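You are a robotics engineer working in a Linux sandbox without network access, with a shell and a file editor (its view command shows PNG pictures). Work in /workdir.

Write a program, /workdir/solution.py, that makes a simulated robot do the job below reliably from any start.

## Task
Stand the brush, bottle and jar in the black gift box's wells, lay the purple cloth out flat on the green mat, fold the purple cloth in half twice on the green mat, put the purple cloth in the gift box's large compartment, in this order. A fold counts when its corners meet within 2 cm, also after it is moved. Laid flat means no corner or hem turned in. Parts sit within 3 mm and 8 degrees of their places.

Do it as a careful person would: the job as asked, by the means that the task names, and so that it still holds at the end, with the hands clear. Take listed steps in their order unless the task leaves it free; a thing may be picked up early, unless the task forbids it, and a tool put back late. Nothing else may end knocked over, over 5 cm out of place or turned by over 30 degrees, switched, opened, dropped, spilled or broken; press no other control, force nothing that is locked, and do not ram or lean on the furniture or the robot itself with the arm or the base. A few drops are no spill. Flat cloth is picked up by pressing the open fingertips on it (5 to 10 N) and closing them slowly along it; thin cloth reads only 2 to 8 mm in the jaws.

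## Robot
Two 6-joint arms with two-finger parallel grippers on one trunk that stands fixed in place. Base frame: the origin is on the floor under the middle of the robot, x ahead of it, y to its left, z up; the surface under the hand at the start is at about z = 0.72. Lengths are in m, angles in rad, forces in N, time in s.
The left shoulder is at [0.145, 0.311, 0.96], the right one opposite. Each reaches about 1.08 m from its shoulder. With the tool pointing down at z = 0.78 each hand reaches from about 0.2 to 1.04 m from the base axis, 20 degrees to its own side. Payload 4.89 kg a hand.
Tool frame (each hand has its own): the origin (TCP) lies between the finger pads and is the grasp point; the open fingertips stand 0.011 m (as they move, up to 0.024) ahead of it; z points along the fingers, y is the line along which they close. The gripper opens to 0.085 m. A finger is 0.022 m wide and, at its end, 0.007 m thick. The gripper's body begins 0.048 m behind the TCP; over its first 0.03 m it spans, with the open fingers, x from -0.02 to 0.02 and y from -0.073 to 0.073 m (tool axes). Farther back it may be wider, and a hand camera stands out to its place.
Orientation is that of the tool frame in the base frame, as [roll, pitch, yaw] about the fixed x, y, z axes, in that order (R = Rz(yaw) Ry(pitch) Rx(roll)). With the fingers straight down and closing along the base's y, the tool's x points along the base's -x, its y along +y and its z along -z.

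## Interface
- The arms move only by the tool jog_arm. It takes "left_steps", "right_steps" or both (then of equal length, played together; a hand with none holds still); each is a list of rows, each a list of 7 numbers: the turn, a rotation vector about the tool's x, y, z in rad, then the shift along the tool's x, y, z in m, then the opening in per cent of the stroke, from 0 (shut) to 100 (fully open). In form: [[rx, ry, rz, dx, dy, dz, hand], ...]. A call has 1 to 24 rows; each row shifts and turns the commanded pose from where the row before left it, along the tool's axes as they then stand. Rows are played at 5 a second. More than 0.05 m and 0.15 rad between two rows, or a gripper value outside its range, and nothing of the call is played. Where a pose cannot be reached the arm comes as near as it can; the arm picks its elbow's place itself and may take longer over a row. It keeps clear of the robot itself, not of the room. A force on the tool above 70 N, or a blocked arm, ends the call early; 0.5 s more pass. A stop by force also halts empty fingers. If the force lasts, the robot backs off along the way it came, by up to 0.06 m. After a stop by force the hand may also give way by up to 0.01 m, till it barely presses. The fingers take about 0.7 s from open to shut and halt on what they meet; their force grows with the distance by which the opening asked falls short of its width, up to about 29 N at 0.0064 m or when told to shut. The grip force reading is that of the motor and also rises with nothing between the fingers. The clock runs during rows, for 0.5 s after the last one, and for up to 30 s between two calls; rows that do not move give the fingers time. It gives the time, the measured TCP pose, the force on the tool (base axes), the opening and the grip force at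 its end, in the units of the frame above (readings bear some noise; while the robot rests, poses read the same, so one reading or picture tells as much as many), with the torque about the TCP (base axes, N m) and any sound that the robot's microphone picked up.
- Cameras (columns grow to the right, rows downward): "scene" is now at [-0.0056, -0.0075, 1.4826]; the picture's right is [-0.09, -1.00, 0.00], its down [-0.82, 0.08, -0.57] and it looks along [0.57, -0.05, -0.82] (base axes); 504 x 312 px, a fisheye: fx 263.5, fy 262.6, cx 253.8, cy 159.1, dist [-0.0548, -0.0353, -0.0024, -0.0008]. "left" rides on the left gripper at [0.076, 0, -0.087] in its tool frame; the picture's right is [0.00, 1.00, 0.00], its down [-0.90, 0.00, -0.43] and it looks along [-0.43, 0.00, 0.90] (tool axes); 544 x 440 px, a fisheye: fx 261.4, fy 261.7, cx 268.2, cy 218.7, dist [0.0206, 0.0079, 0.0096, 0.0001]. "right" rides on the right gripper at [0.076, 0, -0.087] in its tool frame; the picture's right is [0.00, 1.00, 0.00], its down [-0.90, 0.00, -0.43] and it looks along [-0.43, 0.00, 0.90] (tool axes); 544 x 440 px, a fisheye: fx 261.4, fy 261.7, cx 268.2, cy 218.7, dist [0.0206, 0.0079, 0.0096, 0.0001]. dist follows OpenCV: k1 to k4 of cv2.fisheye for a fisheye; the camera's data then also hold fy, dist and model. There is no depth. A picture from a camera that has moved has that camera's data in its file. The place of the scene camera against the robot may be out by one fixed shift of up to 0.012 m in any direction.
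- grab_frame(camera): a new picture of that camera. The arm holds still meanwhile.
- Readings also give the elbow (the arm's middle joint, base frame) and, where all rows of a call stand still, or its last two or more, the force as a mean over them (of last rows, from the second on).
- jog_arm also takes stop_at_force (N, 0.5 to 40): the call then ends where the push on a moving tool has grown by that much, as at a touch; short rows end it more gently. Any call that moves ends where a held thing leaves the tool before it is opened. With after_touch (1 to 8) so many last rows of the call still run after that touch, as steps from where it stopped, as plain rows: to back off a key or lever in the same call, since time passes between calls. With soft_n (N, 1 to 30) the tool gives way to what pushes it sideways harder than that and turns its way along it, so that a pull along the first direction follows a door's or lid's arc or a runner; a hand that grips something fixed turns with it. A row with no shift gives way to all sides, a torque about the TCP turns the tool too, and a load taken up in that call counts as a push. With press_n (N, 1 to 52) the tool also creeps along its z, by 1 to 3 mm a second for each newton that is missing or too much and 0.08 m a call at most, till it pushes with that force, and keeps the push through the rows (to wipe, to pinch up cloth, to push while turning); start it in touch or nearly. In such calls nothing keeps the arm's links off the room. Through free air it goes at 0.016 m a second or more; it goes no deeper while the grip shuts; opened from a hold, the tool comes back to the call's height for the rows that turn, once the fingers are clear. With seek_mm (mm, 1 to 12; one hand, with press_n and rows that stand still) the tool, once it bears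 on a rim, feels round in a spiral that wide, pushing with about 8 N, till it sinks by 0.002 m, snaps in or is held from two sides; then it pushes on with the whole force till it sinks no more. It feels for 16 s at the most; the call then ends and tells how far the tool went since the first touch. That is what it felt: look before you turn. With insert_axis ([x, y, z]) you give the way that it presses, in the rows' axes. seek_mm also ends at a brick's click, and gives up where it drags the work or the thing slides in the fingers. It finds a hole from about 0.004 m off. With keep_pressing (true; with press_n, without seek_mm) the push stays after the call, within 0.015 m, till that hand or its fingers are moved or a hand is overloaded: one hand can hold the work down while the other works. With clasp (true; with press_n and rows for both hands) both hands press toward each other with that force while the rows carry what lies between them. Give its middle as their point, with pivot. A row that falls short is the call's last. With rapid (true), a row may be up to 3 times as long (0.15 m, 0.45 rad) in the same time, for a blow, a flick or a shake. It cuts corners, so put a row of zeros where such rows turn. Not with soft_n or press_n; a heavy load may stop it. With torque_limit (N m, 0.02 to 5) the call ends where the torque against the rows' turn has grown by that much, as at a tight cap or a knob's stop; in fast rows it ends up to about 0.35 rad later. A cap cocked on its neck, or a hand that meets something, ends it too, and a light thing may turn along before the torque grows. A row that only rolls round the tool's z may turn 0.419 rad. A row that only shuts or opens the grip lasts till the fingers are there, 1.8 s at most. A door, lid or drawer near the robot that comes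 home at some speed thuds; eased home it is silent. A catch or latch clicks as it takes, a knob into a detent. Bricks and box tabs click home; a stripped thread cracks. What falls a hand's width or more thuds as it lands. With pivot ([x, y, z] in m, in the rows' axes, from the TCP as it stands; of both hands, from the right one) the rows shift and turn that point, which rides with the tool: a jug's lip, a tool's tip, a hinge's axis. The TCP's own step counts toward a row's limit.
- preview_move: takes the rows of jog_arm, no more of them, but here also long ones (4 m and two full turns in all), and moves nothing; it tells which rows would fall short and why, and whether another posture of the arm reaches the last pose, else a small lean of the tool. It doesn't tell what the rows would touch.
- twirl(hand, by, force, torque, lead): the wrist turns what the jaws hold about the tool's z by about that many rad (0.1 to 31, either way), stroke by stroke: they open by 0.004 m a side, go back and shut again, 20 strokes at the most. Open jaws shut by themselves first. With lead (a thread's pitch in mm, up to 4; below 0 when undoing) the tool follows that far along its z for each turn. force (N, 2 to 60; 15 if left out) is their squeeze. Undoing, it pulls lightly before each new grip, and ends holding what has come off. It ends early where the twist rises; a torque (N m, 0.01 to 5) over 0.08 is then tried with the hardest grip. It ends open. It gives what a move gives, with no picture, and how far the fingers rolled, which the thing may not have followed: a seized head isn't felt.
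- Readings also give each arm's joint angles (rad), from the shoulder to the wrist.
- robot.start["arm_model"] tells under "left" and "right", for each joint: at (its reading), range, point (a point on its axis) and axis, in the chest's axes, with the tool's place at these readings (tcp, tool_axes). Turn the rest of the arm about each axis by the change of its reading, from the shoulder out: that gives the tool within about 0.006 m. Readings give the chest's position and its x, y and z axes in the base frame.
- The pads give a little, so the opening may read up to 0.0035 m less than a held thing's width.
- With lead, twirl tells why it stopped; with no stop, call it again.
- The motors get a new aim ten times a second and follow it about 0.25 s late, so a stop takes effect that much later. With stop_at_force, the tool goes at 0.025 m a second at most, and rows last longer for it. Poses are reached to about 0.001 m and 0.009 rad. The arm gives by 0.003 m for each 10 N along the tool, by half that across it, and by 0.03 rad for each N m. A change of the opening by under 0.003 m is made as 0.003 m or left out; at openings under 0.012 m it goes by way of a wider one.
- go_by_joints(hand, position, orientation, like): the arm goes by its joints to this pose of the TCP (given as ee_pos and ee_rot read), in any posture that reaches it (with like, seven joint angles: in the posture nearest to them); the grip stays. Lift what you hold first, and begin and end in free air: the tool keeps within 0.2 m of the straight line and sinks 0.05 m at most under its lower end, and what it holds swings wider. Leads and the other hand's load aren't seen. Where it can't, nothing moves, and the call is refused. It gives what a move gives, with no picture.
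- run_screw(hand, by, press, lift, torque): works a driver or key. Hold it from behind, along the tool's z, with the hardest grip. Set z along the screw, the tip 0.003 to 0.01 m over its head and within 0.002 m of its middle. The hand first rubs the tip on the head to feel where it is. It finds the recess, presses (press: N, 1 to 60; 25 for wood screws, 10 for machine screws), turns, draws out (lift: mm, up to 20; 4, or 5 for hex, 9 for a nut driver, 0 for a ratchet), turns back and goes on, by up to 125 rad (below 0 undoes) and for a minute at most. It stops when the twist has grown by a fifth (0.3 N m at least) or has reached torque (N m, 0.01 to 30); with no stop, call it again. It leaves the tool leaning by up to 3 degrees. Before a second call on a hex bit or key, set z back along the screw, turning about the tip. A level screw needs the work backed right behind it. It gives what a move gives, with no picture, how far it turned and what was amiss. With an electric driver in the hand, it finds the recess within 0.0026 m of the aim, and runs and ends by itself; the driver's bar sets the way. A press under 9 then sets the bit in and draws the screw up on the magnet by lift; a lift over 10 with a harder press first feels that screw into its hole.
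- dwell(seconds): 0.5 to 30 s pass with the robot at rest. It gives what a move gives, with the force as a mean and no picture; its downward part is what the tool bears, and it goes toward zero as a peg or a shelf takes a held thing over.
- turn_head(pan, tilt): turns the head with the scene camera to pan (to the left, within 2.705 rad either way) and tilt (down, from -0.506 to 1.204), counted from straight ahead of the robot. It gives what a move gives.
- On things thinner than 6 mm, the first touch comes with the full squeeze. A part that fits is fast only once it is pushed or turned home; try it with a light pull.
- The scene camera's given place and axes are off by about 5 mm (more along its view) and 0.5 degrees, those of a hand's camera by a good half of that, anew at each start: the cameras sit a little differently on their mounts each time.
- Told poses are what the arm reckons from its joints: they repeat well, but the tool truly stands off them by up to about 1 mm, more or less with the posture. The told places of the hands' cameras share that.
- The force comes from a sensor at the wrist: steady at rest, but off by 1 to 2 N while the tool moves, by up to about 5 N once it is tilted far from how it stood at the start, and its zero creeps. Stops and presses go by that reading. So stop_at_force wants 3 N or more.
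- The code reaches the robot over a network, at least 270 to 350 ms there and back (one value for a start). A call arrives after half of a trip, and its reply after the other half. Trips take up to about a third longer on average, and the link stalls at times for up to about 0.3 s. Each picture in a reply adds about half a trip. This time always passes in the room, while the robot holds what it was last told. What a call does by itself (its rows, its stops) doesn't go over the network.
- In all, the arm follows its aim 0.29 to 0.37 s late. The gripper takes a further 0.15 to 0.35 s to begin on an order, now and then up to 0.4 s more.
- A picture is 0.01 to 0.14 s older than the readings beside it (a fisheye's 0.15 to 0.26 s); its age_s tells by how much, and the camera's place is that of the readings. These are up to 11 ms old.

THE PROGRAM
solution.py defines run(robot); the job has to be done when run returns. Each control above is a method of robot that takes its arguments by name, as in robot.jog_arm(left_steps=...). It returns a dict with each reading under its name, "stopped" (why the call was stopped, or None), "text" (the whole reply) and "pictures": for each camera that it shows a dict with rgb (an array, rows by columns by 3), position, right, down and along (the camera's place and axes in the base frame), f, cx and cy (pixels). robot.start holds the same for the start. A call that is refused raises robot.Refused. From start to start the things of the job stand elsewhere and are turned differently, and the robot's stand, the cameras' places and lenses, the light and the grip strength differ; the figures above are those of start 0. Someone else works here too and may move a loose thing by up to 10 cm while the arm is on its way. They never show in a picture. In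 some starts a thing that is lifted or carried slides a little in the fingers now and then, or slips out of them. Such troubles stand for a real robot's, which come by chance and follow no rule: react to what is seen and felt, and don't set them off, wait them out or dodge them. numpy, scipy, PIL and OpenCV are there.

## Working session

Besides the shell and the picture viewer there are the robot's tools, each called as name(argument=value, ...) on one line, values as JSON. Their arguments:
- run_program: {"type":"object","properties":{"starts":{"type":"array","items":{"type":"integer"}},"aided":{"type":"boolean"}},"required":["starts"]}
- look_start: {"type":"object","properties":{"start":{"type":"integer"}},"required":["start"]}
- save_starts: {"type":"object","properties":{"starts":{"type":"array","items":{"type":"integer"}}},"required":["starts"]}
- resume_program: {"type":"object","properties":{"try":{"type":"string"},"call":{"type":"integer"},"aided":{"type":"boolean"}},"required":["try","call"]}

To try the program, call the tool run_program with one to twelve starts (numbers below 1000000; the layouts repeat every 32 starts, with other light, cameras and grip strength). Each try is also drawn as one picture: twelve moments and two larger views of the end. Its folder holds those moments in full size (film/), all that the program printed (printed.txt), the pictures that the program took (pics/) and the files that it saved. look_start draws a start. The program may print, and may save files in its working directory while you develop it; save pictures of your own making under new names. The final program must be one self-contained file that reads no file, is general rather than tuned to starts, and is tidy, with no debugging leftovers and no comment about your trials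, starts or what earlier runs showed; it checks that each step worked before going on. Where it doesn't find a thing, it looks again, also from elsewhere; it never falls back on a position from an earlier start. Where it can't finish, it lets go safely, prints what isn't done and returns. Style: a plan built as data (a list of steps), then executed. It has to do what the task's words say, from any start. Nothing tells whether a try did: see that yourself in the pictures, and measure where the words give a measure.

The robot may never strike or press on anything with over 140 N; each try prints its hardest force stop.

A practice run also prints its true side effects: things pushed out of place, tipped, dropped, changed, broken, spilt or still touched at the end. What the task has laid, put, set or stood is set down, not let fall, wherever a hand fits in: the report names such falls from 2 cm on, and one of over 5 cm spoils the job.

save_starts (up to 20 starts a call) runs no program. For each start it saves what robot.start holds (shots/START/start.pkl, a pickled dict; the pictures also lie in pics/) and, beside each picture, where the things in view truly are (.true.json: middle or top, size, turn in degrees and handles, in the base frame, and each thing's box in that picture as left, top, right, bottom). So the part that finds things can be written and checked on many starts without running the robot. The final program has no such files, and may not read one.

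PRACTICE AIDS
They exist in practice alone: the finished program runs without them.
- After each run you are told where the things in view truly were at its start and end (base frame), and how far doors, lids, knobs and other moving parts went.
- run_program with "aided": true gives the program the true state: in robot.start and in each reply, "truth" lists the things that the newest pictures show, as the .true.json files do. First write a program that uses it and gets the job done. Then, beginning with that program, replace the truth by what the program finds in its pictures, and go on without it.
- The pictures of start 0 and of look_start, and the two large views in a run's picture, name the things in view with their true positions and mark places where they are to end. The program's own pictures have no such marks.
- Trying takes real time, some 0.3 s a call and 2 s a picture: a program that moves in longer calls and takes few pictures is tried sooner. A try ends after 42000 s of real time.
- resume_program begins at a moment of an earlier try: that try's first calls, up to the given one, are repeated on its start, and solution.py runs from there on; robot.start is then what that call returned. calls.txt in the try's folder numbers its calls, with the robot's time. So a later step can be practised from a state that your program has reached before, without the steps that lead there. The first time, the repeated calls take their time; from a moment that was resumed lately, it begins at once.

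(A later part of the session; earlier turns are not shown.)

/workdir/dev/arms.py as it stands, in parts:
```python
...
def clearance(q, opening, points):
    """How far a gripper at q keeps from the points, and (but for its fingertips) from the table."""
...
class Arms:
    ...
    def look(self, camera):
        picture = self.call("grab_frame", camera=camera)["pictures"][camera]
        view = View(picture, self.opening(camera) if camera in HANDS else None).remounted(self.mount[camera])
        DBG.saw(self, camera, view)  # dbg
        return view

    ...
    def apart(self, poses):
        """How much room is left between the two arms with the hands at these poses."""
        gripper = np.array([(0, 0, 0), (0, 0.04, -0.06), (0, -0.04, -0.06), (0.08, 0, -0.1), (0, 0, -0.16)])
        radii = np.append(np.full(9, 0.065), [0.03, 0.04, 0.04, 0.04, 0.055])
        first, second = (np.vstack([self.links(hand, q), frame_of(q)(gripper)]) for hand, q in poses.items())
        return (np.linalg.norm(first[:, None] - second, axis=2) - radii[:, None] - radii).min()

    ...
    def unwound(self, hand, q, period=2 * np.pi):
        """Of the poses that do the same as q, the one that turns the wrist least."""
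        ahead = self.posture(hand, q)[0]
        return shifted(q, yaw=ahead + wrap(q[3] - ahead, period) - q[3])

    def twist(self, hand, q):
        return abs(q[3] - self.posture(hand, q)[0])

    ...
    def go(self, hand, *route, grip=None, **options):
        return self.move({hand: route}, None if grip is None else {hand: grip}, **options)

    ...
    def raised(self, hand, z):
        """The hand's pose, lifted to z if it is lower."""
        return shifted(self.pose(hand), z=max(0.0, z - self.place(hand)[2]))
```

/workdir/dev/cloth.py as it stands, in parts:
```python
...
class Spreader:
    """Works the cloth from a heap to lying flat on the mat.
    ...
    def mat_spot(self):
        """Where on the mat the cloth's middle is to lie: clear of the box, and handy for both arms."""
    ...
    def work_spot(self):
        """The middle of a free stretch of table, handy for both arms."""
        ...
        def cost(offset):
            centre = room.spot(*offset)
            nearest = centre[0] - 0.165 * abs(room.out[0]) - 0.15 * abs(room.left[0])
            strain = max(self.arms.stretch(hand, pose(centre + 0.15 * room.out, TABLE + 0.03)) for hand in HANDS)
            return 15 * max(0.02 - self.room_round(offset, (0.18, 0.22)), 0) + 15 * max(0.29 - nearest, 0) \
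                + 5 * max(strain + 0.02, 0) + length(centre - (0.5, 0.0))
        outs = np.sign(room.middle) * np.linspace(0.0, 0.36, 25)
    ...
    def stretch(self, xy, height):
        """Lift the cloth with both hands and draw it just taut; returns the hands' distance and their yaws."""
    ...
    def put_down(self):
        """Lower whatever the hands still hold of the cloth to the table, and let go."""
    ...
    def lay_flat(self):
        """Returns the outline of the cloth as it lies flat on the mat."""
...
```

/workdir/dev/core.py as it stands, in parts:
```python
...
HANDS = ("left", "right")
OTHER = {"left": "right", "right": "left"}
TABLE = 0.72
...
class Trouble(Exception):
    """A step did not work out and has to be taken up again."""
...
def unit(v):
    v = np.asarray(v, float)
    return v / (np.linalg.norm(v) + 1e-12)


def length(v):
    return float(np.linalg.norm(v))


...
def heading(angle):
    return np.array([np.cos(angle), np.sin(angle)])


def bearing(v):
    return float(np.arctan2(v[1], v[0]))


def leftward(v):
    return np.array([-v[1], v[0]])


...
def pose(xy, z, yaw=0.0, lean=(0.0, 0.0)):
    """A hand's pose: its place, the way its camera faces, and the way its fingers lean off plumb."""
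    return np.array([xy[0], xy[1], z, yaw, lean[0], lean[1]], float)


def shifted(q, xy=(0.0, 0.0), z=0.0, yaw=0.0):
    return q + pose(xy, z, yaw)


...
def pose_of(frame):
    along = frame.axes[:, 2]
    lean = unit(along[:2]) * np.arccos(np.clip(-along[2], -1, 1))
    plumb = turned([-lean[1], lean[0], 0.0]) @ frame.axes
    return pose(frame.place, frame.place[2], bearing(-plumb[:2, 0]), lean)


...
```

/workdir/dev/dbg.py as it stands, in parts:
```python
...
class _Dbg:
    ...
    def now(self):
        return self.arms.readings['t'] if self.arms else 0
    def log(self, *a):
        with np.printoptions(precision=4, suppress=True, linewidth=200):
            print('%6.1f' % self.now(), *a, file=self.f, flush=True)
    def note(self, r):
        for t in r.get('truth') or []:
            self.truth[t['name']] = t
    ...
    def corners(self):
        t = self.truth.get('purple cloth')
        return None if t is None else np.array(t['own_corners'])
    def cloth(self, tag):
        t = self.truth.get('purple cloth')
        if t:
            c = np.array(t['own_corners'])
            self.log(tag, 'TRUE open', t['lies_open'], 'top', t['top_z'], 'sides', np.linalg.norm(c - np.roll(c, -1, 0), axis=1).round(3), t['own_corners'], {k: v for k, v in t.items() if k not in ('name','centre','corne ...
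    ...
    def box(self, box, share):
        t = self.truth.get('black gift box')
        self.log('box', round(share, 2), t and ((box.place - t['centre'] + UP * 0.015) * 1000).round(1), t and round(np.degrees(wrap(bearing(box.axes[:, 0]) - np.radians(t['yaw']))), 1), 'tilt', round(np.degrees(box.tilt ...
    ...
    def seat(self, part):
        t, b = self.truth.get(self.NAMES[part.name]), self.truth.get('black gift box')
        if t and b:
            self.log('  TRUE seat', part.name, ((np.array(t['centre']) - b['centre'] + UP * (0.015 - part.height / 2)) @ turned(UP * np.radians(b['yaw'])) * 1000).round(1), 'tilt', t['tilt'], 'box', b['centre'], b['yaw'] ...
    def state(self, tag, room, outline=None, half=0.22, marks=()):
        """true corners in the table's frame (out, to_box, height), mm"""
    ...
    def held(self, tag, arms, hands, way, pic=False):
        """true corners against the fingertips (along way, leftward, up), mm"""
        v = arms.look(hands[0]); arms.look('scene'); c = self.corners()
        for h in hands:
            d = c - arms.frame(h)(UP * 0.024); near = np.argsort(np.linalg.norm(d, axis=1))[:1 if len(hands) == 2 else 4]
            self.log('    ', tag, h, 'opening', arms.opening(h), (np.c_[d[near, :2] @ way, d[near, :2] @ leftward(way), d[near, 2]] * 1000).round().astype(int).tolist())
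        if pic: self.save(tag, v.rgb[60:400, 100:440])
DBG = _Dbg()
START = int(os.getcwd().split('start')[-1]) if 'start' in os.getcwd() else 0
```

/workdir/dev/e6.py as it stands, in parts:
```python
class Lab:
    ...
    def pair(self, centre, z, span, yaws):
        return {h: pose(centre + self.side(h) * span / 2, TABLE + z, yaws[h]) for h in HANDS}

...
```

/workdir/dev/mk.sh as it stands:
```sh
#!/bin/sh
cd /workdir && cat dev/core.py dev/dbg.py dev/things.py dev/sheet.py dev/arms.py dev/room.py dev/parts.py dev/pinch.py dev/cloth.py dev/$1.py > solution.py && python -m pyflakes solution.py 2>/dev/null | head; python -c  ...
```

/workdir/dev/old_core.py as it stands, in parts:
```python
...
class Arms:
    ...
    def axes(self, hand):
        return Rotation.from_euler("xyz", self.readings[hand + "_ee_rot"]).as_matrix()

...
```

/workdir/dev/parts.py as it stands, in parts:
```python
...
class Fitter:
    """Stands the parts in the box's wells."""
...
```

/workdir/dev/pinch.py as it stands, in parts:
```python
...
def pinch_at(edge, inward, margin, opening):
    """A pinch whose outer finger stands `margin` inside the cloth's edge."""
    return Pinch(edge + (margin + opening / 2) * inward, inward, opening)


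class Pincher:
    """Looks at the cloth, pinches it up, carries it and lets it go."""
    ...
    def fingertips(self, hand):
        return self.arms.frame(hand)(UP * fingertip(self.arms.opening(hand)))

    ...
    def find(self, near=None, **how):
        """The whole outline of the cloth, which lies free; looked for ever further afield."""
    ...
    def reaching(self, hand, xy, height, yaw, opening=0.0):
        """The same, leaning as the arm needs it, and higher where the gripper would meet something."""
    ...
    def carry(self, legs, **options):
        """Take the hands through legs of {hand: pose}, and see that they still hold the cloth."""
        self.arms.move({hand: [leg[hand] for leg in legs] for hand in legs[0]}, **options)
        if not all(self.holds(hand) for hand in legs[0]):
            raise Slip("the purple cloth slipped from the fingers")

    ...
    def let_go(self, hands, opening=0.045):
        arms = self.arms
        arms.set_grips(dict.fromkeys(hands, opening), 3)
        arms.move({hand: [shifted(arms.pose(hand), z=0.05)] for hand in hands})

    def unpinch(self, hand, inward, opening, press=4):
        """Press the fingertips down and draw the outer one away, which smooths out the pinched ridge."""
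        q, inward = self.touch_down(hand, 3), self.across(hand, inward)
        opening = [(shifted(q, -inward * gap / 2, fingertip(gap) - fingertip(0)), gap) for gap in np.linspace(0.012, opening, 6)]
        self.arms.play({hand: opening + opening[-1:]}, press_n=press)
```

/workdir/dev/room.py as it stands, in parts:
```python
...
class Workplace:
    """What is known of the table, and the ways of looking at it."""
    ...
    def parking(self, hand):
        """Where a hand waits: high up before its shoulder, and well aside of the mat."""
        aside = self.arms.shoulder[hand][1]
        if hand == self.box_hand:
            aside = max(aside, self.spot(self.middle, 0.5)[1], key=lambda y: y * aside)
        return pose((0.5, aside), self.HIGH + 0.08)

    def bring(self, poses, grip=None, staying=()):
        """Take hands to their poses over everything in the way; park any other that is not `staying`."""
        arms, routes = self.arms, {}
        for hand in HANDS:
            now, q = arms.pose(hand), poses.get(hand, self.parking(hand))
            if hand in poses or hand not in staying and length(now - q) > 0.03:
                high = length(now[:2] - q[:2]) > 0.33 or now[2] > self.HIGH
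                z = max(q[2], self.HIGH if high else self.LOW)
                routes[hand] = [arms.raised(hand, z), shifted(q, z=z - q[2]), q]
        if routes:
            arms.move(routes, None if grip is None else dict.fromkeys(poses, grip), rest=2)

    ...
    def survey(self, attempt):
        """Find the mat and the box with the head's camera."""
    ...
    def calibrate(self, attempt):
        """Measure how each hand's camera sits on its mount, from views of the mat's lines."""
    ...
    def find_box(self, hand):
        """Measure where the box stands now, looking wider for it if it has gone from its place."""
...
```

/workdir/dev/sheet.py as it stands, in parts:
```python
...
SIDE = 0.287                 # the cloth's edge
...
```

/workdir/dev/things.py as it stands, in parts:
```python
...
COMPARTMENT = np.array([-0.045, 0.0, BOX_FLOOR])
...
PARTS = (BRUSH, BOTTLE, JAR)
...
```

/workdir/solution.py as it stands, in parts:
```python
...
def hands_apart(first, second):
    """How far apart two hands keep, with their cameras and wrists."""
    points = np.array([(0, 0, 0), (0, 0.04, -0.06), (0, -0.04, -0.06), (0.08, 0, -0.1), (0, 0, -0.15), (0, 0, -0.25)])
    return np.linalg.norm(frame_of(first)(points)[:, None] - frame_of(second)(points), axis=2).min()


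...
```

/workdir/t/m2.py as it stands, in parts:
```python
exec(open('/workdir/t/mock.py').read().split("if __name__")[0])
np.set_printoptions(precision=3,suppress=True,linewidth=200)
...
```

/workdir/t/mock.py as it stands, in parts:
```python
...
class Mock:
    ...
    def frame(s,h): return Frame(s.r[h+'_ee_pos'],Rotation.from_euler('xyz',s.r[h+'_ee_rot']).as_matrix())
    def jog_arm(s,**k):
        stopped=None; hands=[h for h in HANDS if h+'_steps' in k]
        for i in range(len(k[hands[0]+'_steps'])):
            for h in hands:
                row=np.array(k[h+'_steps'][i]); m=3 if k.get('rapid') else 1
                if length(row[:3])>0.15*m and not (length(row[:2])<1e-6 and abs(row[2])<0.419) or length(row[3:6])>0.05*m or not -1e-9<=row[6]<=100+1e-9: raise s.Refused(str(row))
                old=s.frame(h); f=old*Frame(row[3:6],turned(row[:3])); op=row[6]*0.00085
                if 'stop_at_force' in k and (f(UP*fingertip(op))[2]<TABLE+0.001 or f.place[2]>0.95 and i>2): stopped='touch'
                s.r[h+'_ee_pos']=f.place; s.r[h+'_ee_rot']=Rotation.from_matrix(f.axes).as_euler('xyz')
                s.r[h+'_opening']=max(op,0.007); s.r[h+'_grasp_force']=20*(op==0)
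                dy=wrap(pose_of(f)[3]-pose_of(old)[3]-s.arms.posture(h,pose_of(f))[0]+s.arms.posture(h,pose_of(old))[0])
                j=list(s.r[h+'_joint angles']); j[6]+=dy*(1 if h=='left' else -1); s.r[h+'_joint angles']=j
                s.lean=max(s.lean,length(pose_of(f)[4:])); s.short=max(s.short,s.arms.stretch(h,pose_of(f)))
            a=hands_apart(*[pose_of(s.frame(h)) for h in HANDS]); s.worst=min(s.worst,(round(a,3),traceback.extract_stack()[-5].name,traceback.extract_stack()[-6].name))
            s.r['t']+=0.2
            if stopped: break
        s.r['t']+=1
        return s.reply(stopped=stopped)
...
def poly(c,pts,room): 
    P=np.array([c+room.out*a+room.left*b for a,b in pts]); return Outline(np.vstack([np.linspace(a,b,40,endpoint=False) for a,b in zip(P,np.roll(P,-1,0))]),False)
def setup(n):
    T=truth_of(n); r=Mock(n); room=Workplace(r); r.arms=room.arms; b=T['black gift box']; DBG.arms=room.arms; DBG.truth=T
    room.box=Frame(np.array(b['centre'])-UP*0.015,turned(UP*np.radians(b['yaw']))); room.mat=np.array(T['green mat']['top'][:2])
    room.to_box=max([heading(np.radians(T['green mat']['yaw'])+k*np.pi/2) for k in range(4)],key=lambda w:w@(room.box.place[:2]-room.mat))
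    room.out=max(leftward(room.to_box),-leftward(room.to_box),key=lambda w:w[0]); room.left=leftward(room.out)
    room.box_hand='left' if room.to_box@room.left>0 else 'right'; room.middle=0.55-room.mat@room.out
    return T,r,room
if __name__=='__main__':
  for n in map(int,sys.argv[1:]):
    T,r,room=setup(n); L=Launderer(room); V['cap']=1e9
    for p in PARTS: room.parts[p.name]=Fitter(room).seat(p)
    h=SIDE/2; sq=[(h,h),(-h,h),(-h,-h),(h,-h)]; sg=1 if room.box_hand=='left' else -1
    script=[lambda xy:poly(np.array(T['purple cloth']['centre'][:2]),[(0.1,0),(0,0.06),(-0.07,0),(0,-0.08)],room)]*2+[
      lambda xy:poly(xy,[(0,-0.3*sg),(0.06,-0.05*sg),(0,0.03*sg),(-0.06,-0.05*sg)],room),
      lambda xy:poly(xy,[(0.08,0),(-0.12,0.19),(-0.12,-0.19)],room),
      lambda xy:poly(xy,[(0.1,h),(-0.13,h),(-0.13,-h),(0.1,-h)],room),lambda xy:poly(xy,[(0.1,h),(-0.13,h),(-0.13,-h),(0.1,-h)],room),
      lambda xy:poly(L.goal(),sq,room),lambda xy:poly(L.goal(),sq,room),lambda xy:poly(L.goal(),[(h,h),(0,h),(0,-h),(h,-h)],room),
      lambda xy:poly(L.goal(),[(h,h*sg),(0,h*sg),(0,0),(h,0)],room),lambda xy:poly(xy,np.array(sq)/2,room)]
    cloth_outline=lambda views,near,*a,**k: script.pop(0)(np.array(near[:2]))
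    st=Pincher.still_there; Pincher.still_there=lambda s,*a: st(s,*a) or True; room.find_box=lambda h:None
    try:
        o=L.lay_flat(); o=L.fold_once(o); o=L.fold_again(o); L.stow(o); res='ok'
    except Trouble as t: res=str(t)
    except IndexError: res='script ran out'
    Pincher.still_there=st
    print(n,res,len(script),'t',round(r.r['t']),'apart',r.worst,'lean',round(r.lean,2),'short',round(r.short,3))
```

View /workdir/v/a.png

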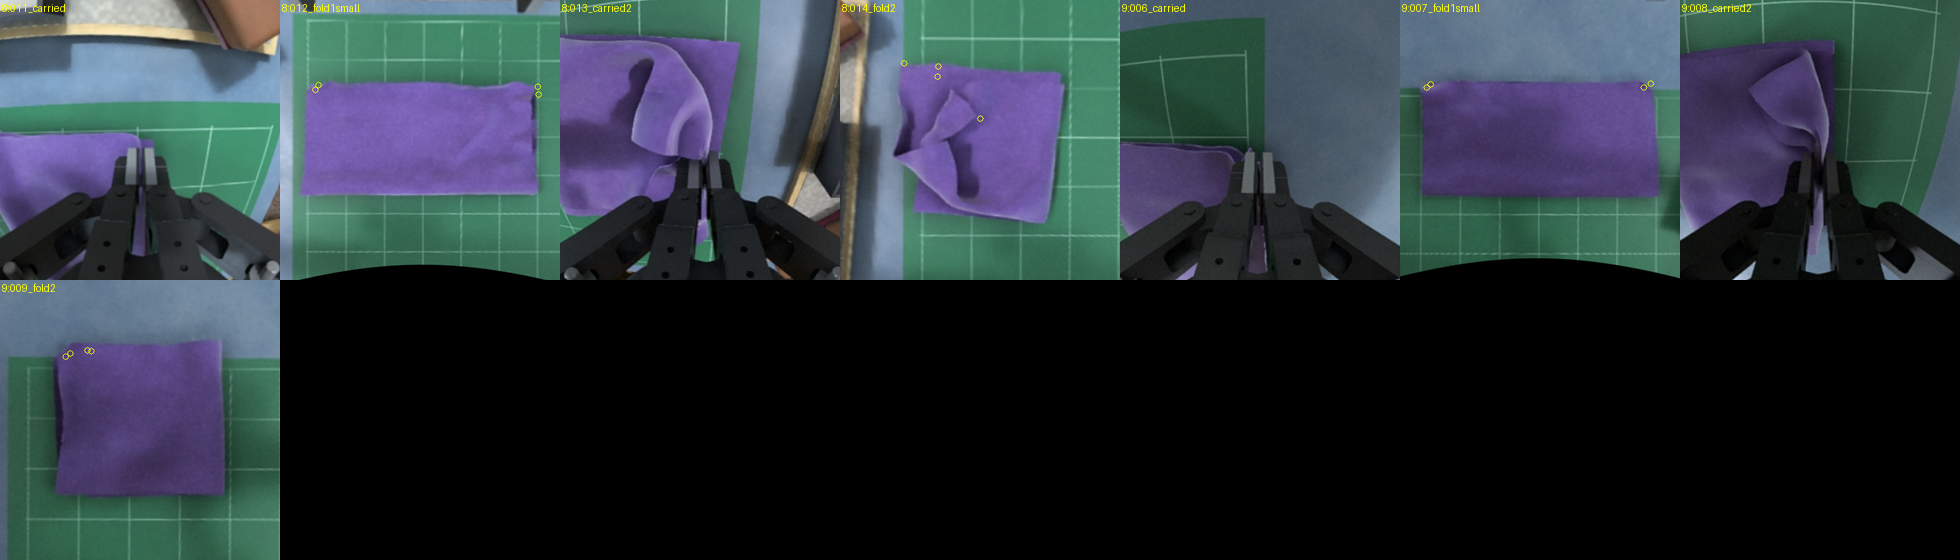

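```bash
cd /workdir; cat > dev/fold.py <<'E'

# ---------------------------------------------------------------- folding and stowing the cloth

class Folder:
    """Folds the flat cloth twice and puts it in the box."""

    def __init__(self, hands):
        self.hands, self.room, self.arms = hands, hands.room, hands.arms

    def halves(self, outline, way):
        """The outline's corners as two pairs, the second further along `way`."""
        return np.split(outline.corners[np.argsort(outline.corners @ way)], 2)

    def turn_over(self, ends, peak, last):
        """Carry the pinched hem over in an arc; `ends` gives each hand's goal."""
        arms, hands = self.arms, self.hands
        starts = {hand: (hands.fingertips(hand)[:2], arms.pose(hand)[3]) for hand in ends}
        arc = ((0.15, 0.06, 0.0), (0.35, 0.95 * peak, 0.0), (0.55, peak, 0.0), (0.8, 0.055, 0.0), (1.0, last, 0.03))
        hands.carry([{hand: hands.reaching(hand, xy + share * (ends[hand] - xy), height, yaw, opening)
                      for hand, (xy, yaw) in starts.items()} for share, height, opening in arc], step=0.02)

    def fold_once(self, outline):
        room, hands = self.room, self.hands
        near, far = (dict(zip(("right", "left"), pair[np.argsort(pair @ room.left)])) for pair in self.halves(outline, room.out))
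        way = unit(sum(far.values()) - sum(near.values()))
        inward = {"left": -leftward(way), "right": leftward(way)}
        margin, opening, side, short = V["fold1"]
        hands.pinch({hand: pinch_at(near[hand] + side * inward[hand], way, margin, opening) for hand in HANDS}, outline)
        DBG.held("pinched1", self.arms, HANDS, way)  # dbg
        self.turn_over({hand: far[hand] - short * way + side * inward[hand] for hand in HANDS}, 0.1, 0.01)
        DBG.held("carried1", self.arms, HANDS, way, True)  # dbg
        hands.let_go(HANDS, 0.038)
        outline = hands.find(sum(far.values()) / 2 - way * SIDE / 4, height=0.26, turns=(-1.2, 1.2))
        DBG.log("far", {h: ((far[h] - room.mat) @ np.c_[room.out, room.to_box] * 1000).round() for h in HANDS}); DBG.state("fold1", room, outline, 0.18); DBG.folded(1, way)  # dbg
        return outline

    def fold_again(self, outline):
        room, arms, hands = self.room, self.arms, self.hands
        hand = OTHER[room.box_hand]
        for margin, opening, press, heel in V["fold2"]:
            source, goal = (pair.mean(0) for pair in self.halves(outline, room.to_box))
            way = unit(goal - source)
            pinch = pinch_at(source, way, margin, opening)
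            hands.pinch({hand: pinch}, outline, press=press, heel=heel)
            arms.go(hand, shifted(arms.pose(hand), 0.01 * way, 0.02))
            DBG.log("fold2 pinch", margin, opening, press, heel); DBG.held("pinched2", arms, [hand], way, True)  # dbg
            if arms.opening(hand) > 0.0034:
                break
            arms.go(hand, hands.reaching(hand, pinch.place + way * opening / 2 * V["pin"], 0.018, arms.pose(hand)[3]))
            hands.unpinch(hand, way, opening)
            hands.let_go([hand], opening)
            outline = hands.find(height=0.26)
            DBG.state("again", room, outline, 0.18); DBG.folded(1, room.out)  # dbg
        else:
            raise Trouble("the fingers do not get both layers")
        self.turn_over({hand: goal - way * (margin + opening - 0.003)}, 0.1, 0.014)
        DBG.held("carried2", arms, [hand], way, True)  # dbg
        hands.let_go([hand], 0.038)
        outline = hands.find(goal - way * SIDE / 4, height=0.22, turns=(-1.2, 1.2), z=TABLE + 0.005)
        DBG.log("goal", ((goal - room.mat) @ np.c_[room.out, room.to_box] * 1000).round()); DBG.state("fold2", room, outline, 0.12); DBG.folded(2, way)  # dbg
        return outline

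    def stow(self, outline):
        room, arms, hands = self.room, self.arms, self.hands
        home, centre = room.box(COMPARTMENT), outline.corners.mean(0)
        hand = min(HANDS, key=lambda hand: max(arms.stretch(hand, pose(xy, TABLE + 0.05)) for xy in (home, centre)))
        room.find_box(hand)
        home = room.box(COMPARTMENT)
        where, margin, opening, press, heel = V["stow"]
        edge = {"open": self.halves(outline, room.to_box)[1].mean(0), "spine": self.halves(outline, room.to_box)[0].mean(0),
                "first": self.halves(outline, room.out)[0].mean(0),
                "vertex": min(outline.corners, key=lambda c: c @ (room.out + room.to_box))}[where]
        way, reach = unit(edge - centre), length(edge - centre)
        hands.pinch({hand: pinch_at(edge, -way, margin, opening)}, outline, press=press, heel=heel)
        arms.go(hand, shifted(arms.pose(hand), -0.01 * way, 0.025))
        DBG.log("stow pinch", V["stow"]); DBG.held("pinched3", arms, [hand], way, True)  # dbg
        over = margin + opening - 0.008
        hang, yaw, obstacles, options = 2 * reach - over, arms.pose(hand)[3], room.obstacles(), []
        for quarter in range(4):
            lead = heading(bearing(room.box.axes[:, 0]) + quarter * np.pi / 2 + np.pi / 4 * (where == "vertex"))
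            finish = home[:2] + lead * (reach - over)
            q = hands.reaching(hand, finish, home[2] - TABLE + 0.012, 0.0, 0.03)
            turned_yaw = arms.unwound(hand, shifted(q, yaw=yaw + bearing(lead) - bearing(way)))[3]
            q = hands.reaching(hand, finish, home[2] - TABLE + 0.012, turned_yaw, 0.03)
            options.append((2 * length(q[4:]) + 0.2 * arms.twist(hand, q) + 100 * max(0.012 - clearance(q, 0.04, obstacles), 0), lead, finish, turned_yaw))
        _, lead, finish, turned_yaw = min(options, key=lambda each: each[0])
        floor, start = home[2] - TABLE, finish - lead * (hang + 0.008)
        here = hands.fingertips(hand)[:2]
        hands.carry([{hand: hands.reaching(hand, here - way * hang * 0.6, hang, yaw)},
                     {hand: hands.reaching(hand, here - way * hang * 0.6, hang + 0.13, yaw)},
                     {hand: hands.reaching(hand, start, hang + 0.13, turned_yaw)}], step=0.025, rest=2)
        DBG.held("hanging", arms, [hand], lead, True)  # dbg
        arc = [{hand: hands.reaching(hand, start + lead * (hang + 0.008) * np.sin(angle), floor + 0.012 + hang * np.cos(angle), turned_yaw, 0.03)}
               for angle in np.linspace(0, np.pi / 2, 7)]
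        hands.carry(arc, step=0.015)
        hands.seen_at = home[:2]
        hands.let_go([hand], 0.038)
        outline = hands.find(home[:2], height=0.24, turns=(-1.2, 1.2), z=home[2] + 0.005)
        DBG.log("home", ((home[:2] - room.mat) @ np.c_[room.out, room.to_box] * 1000).round(), "off lead/left", ((outline.corners.mean(0) - home[:2]) @ np.c_[lead, leftward(lead)] * 1000).round()); DBG.state("stowed", room, outline, 0.13); DBG.folded(2, lead)  # dbg
E
cat > dev/e10.py <<'E'

ORDER = [4, 8, 9, 10, 13, 16, 19, 20, 21, 25, 27, 31]
K = ORDER.index(START) if START in ORDER else 0
F1 = [(-0.004, 0.028, 0.015, 0.015), (-0.004, 0.038, 0.018, 0.024), (0.002, 0.038, 0.018, 0.03)]
F2 = [(-0.005, 0.042, 7, 0.08), (0.003, 0.038, 10, 0.0), (-0.005, 0.042, 10, 0.0), (0.003, 0.042, 10, 0.08)]
ST = [("spine", -0.004, 0.045, 9, 0.1), ("vertex", 0.0, 0.048, 9, 0.1), ("first", -0.004, 0.045, 9, 0.1), ("open", -0.005, 0.048, 9, 0.14)]


def variant(k):
    return dict(pin=int(K % 3 != 2), unpinch=[4, 4, 0, 7][k % 4], two=0.53, corner=[(0.009, 0.046), (0.013, 0.042)][k // 2 % 2], cap=600,
                fold1=F1[(k + k // 3) % 3], fold2=(F2 + F2)[k % 4:k % 4 + 4], stow=ST[(k + k // 4) % 4])


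V = variant(K)


def run(robot):
    room = Workplace(robot); DBG.arms = room.arms; DBG.note(robot.start); hands = Pincher(room); S = Spreader(hands); F = Folder(hands)
    room.survey(0); room.calibrate(0)
    for k in range(K, K + 30, 5):
        V.update(variant(k)); DBG.log(V)
        try:
            o = S.lay_flat()
            o = F.fold_once(o)
            o = F.fold_again(o)
            F.stow(o)
        except Trouble as t:
            DBG.log('TROUBLE', t); S.put_down()
        except SystemExit:
            S.put_down(); break
        except Exception:
            DBG.log(traceback.format_exc()); print('crash'); break
        if DBG.now() > 500: break
    DBG.log('real', time.time() - DBG.t0)
E
python - <<'E'
p='/workdir/dev/dbg.py'; s=open(p).read()
s=s.replace("v = arms.look(hands[0]); arms.look('scene'); c = self.corners()","self.truth.pop('purple cloth', None); v = arms.look(hands[0])\n        if self.corners() is None: arms.look('scene')\n        c = self.corners()\n        if c is None: return")
s=s.replace("[:1 if len(hands) == 2 else 4]","[:2 if len(hands) == 2 else 4]")
s=s.replace("DBG = _Dbg()","""    def folded(self, times, way):
        c = self.corners()
        if c is None: return
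        R = np.c_[way, leftward(way)]
        if times == 1:
            pairs = min(([(0, 1), (3, 2)], [(0, 3), (1, 2)]), key=lambda ps: sum(length(c[a] - c[b]) for a, b in ps))
            self.log('FOLDED1', [(round(length(c[a] - c[b]) * 1000), (np.append((c[a] - c[b])[:2] @ R, (c[a] - c[b])[2]) * 1000).round().astype(int).tolist()) for a, b in pairs])
        else:
            self.log('FOLDED2', round(np.linalg.norm(c[:, None] - c, axis=2).max() * 1000), (np.c_[(c - c.mean(0))[:, :2] @ R, c[:, 2] - TABLE] * 1000).round().astype(int).tolist())
DBG = _Dbg()""")
open(p,'w').write(s)
p='/workdir/dev/mk.sh'; s=open(p).read(); s=s.replace('dev/cloth.py','dev/cloth.py dev/fold.py'); open(p,'w').write(s)
p='/workdir/t/mock.py'; s=open(p).read()
s=s.replace("a=hands_apart(*[pose_of(s.frame(h)) for h in HANDS])","a=s.arms.apart({h:pose_of(s.frame(h)) for h in HANDS})")
s=s[:s.index("if __name__")]+'''if __name__=='__main__':
  for n in map(int,sys.argv[1:]):
    T,r,room=setup(n); H=Pincher(room); S=Spreader(H); F=Folder(H); V['cap']=1e9; t0=time.time()
    for p in PARTS: room.parts[p.name]=Fitter(room).seat(p)
    h=SIDE/2; sq=[(h,h),(-h,h),(-h,-h),(h,-h)]; sg=1 if room.box_hand=='left' else -1
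    script=[lambda xy:poly(np.array(T['purple cloth']['centre'][:2]),[(0.1,0),(0,0.06),(-0.07,0),(0,-0.08)],room)]*2+[
      lambda xy:poly(xy,[(0,-0.3*sg),(0.06,-0.05*sg),(0,0.03*sg),(-0.06,-0.05*sg)],room),
      lambda xy:poly(xy,[(-0.06,0),(0.14,-0.19),(0.14,0.19)],room),
      lambda xy:poly(xy,[(0.1,h),(-0.13,h),(-0.13,-h),(0.1,-h)],room),
      lambda xy:poly(xy,sq,room),lambda xy:poly(S.mat_spot(),[(h,h),(0,h),(0,-h),(h,-h)],room),
      lambda xy:poly(S.mat_spot(),[(h,h*sg),(0,h*sg),(0,0),(h,0)],room),lambda xy:poly(xy,np.array(sq)/2,room)]
    cloth_outline=lambda views,near,*a,**k: script.pop(0)(np.array(near[:2]))
    st=Pincher.still_there; Pincher.still_there=lambda s,*a: st(s,*a) or True; room.find_box=lambda h:None
    try:
        o=S.lay_flat(); o=F.fold_once(o); o=F.fold_again(o); F.stow(o); res='ok'
    except Trouble as t: res=str(t)
    except IndexError: res='script ran out'
    Pincher.still_there=st
    print(n,res,len(script),'t',round(r.r['t']),'apart',r.worst,'lean',round(r.lean,2),'short',round(r.short,3),'work',S.work_spot().round(2),'mat',room.mat.round(2),S.mat_spot().round(2),round(time.time()-t0))
'''
open(p,'w').write(s)
E
sh dev/mk.sh e10; python t/mock.py 4 8 9 10 13 16 19 20 21 25 27 31; grep -c TROUBLE /tmp/mock_start4/log.txt; grep TROUBLE /tmp/mock_start4/log.txt | head
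```

```text
4 ok 0 t 267 apart (np.float64(0.02), 'carry', 'stretch') lean 0.1 short 0 work [0.5  0.03] mat [0.44 0.01] [ 0.47 -0.  ] 7
8 ok 0 t 270 apart (np.float64(0.02), 'carry', 'stretch') lean 0.54 short 0.002 work [ 0.5  -0.17] mat [ 0.76 -0.21] [ 0.73 -0.17] 7
9 ok 0 t 268 apart (np.float64(0.02), 'carry', 'stretch') lean 0.1 short 0 work [0.5  0.07] mat [0.44 0.01] [0.47 0.02] 7
10 ok 0 t 272 apart (np.float64(0.02), 'carry', 'stretch') lean 0.54 short 0.002 work [ 0.5  -0.23] mat [ 0.76 -0.21] [ 0.73 -0.17] 7
13 ok 0 t 267 apart (np.float64(0.02), 'carry', 'stretch') lean 0.1 short 0 work [0.5  0.07] mat [0.44 0.01] [0.47 0.02] 6
16 ok 0 t 274 apart (np.float64(-0.032), 'bring', 'watch') lean 0.93 short 0.001 work [ 0.46 -0.39] mat [ 0.76 -0.41] [ 0.72 -0.36] 9
19 ok 0 t 271 apart (np.float64(0.006), 'carry', 'stretch') lean 1.16 short 0.001 work [ 0.45 -0.16] mat [ 0.81 -0.36] [ 0.76 -0.37] 9
20 ok 0 t 273 apart (np.float64(-0.015), 'bring', 'watch') lean 0.71 short 0.001 work [ 0.46 -0.33] mat [ 0.76 -0.21] [ 0.73 -0.26] 8
21 ok 0 t 267 apart (np.float64(0.02), 'carry', 'stretch') lean 0.1 short 0 work [0.5  0.03] mat [0.44 0.01] [ 0.47 -0.  ] 7
25 ok 0 t 275 apart (np.float64(0.02), 'carry', 'stretch') lean 0.21 short 0.0 work [ 0.5  -0.01] mat [ 0.44 -0.19] [ 0.47 -0.15] 7
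27 ok 0 t 273 apart (np.float64(0.018), 'carry', 'stretch') lean 0.53 short 0.002 work [ 0.48 -0.09] mat [ 0.76 -0.21] [ 0.73 -0.17] 7
31 ok 0 t 276 apart (np.float64(0.02), 'carry', 'stretch') lean 0.42 short 0.0 work [0.56 0.06] mat [0.59 0.04] [0.58 0.08] 7
0
```

```bash
cd /workdir; python - <<'E'
p='/workdir/t/mock.py'; s=open(p).read()
s=s.replace("            s.r['t']+=0.2","            if a<0 and os.environ.get('W'): print(round(a,3),traceback.extract_stack()[-5].name,traceback.extract_stack()[-6].name,[pose_of(s.frame(h)).round(2).tolist() for h in HANDS])\n            s.r['t']+=0.2")
open(p,'w').write(s)
E
W=1 python t/mock.py 16 20
```

```text
-0.007 carry spread [[0.3, -0.3, 0.75, 0.4, 0.0, 0.0], [0.29, -0.48, 0.75, 2.07, -0.0, -0.0]]
-0.007 let_go spread [[0.3, -0.3, 0.75, 0.4, 0.0, 0.0], [0.29, -0.48, 0.75, 2.07, -0.0, -0.0]]
-0.007 let_go spread [[0.3, -0.3, 0.75, 0.4, 0.0, 0.0], [0.29, -0.48, 0.75, 2.07, -0.0, -0.0]]
-0.007 let_go spread [[0.3, -0.3, 0.75, 0.4, 0.0, 0.0], [0.29, -0.48, 0.75, 2.07, -0.0, -0.0]]
-0.007 let_go spread [[0.3, -0.3, 0.78, 0.4, 0.0, 0.0], [0.29, -0.48, 0.78, 2.07, -0.0, -0.0]]
-0.007 let_go spread [[0.3, -0.3, 0.8, 0.4, 0.0, 0.0], [0.29, -0.48, 0.8, 2.07, -0.0, -0.0]]
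-0.006 bring watch [[0.3, -0.3, 0.85, 0.4, -0.0, 0.0], [0.29, -0.48, 0.83, 2.07, -0.0, -0.0]]
-0.003 bring watch [[0.3, -0.3, 0.89, 0.4, -0.0, 0.0], [0.29, -0.48, 0.86, 2.07, -0.0, -0.0]]
-0.005 bring watch [[0.3, -0.3, 1.01, 0.4, -0.0, 0.0], [0.29, -0.48, 0.94, 2.07, -0.0, -0.0]]
-0.014 bring watch [[0.3, -0.3, 1.05, 0.4, -0.0, 0.0], [0.29, -0.48, 0.97, 2.07, -0.0, -0.0]]
-0.022 bring watch [[0.3, -0.3, 1.1, 0.4, -0.0, 0.0], [0.29, -0.48, 1.0, 2.07, -0.0, -0.0]]
-0.028 bring watch [[0.3, -0.3, 1.14, 0.4, -0.0, 0.0], [0.29, -0.48, 1.02, 2.07, -0.0, -0.0]]
-0.032 bring watch [[0.3, -0.3, 1.18, 0.4, -0.0, 0.0], [0.29, -0.48, 1.05, 2.07, -0.0, -0.0]]
16 ok 0 t 274 apart (np.float64(-0.032), 'bring', 'watch') lean 0.93 short 0.001 work [ 0.46 -0.39] mat [ 0.76 -0.41] [ 0.72 -0.36] 8
-0.006 bring watch [[0.3, -0.24, 1.1, 0.4, -0.0, -0.0], [0.3, -0.42, 1.0, 2.17, -0.0, -0.0]]
-0.012 bring watch [[0.3, -0.24, 1.14, 0.4, -0.0, -0.0], [0.3, -0.42, 1.02, 2.17, -0.0, -0.0]]
-0.015 bring watch [[0.3, -0.24, 1.18, 0.4, -0.0, -0.0], [0.3, -0.42, 1.05, 2.17, -0.0, -0.0]]
20 ok 0 t 273 apart (np.float64(-0.015), 'bring', 'watch') lean 0.71 short 0.001 work [ 0.46 -0.33] mat [ 0.76 -0.21] [ 0.73 -0.26] 7
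```

```bash
cd /workdir; python - <<'E'
p='/workdir/dev/room.py'; s=open(p).read()
old=s[s.index("        arms, routes = self.arms, {}\n"):s.index("        if routes:")]
new='''        arms, routes, z = self.arms, {}, self.LOW
        for hand, q in poses.items():
            now = arms.pose(hand)
            z = max(q[2], self.HIGH if length(now[:2] - q[:2]) > 0.33 or now[2] > self.HIGH else self.LOW)
            routes[hand] = [arms.raised(hand, z), shifted(q, z=z - q[2]), q]
        for hand in HANDS:
            if hand not in poses and hand not in staying and length(arms.pose(hand) - self.parking(hand)) > 0.03:
                routes[hand] = [arms.raised(hand, z), self.parking(hand)]
'''
s=s.replace(old,new); open(p,'w').write(s)
p='/workdir/dev/cloth.py'; s=open(p).read()
s=s.replace("+ 5 * max(strain + 0.02, 0) + length(centre - (0.5, 0.0))","+ 5 * max(strain + 0.02, 0) + length(centre - (0.5, 0.0)) + 4 * max(abs(centre[1]) - 0.25, 0)")
open(p,'w').write(s)
E
sh dev/mk.sh e10; python t/mock.py 16 19 20 23 28 10
```

```text
16 ok 0 t 266 apart (np.float64(-0.004), 'carry', 'stretch') lean 0.69 short 0.001 work [ 0.44 -0.21] mat [ 0.76 -0.41] [ 0.72 -0.36] 9
19 ok 0 t 267 apart (np.float64(0.006), 'carry', 'stretch') lean 0.84 short 0.001 work [ 0.45 -0.16] mat [ 0.81 -0.36] [ 0.76 -0.37] 8
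20 ok 0 t 265 apart (np.float64(0.02), 'carry', 'stretch') lean 0.48 short 0.001 work [ 0.46 -0.31] mat [ 0.76 -0.21] [ 0.73 -0.26] 7
23 ok 0 t 268 apart (np.float64(-0.004), 'carry', 'stretch') lean 0.75 short 0.001 work [ 0.44 -0.21] mat [ 0.76 -0.41] [ 0.72 -0.38] 9
28 ok 0 t 267 apart (np.float64(0.02), 'carry', 'stretch') lean 0.73 short 0.003 work [ 0.45 -0.16] mat [ 0.81 -0.36] [ 0.77 -0.31] 9
10 ok 0 t 266 apart (np.float64(0.02), 'carry', 'stretch') lean 0.31 short 0.002 work [ 0.5  -0.23] mat [ 0.76 -0.21] [ 0.73 -0.17] 7
```

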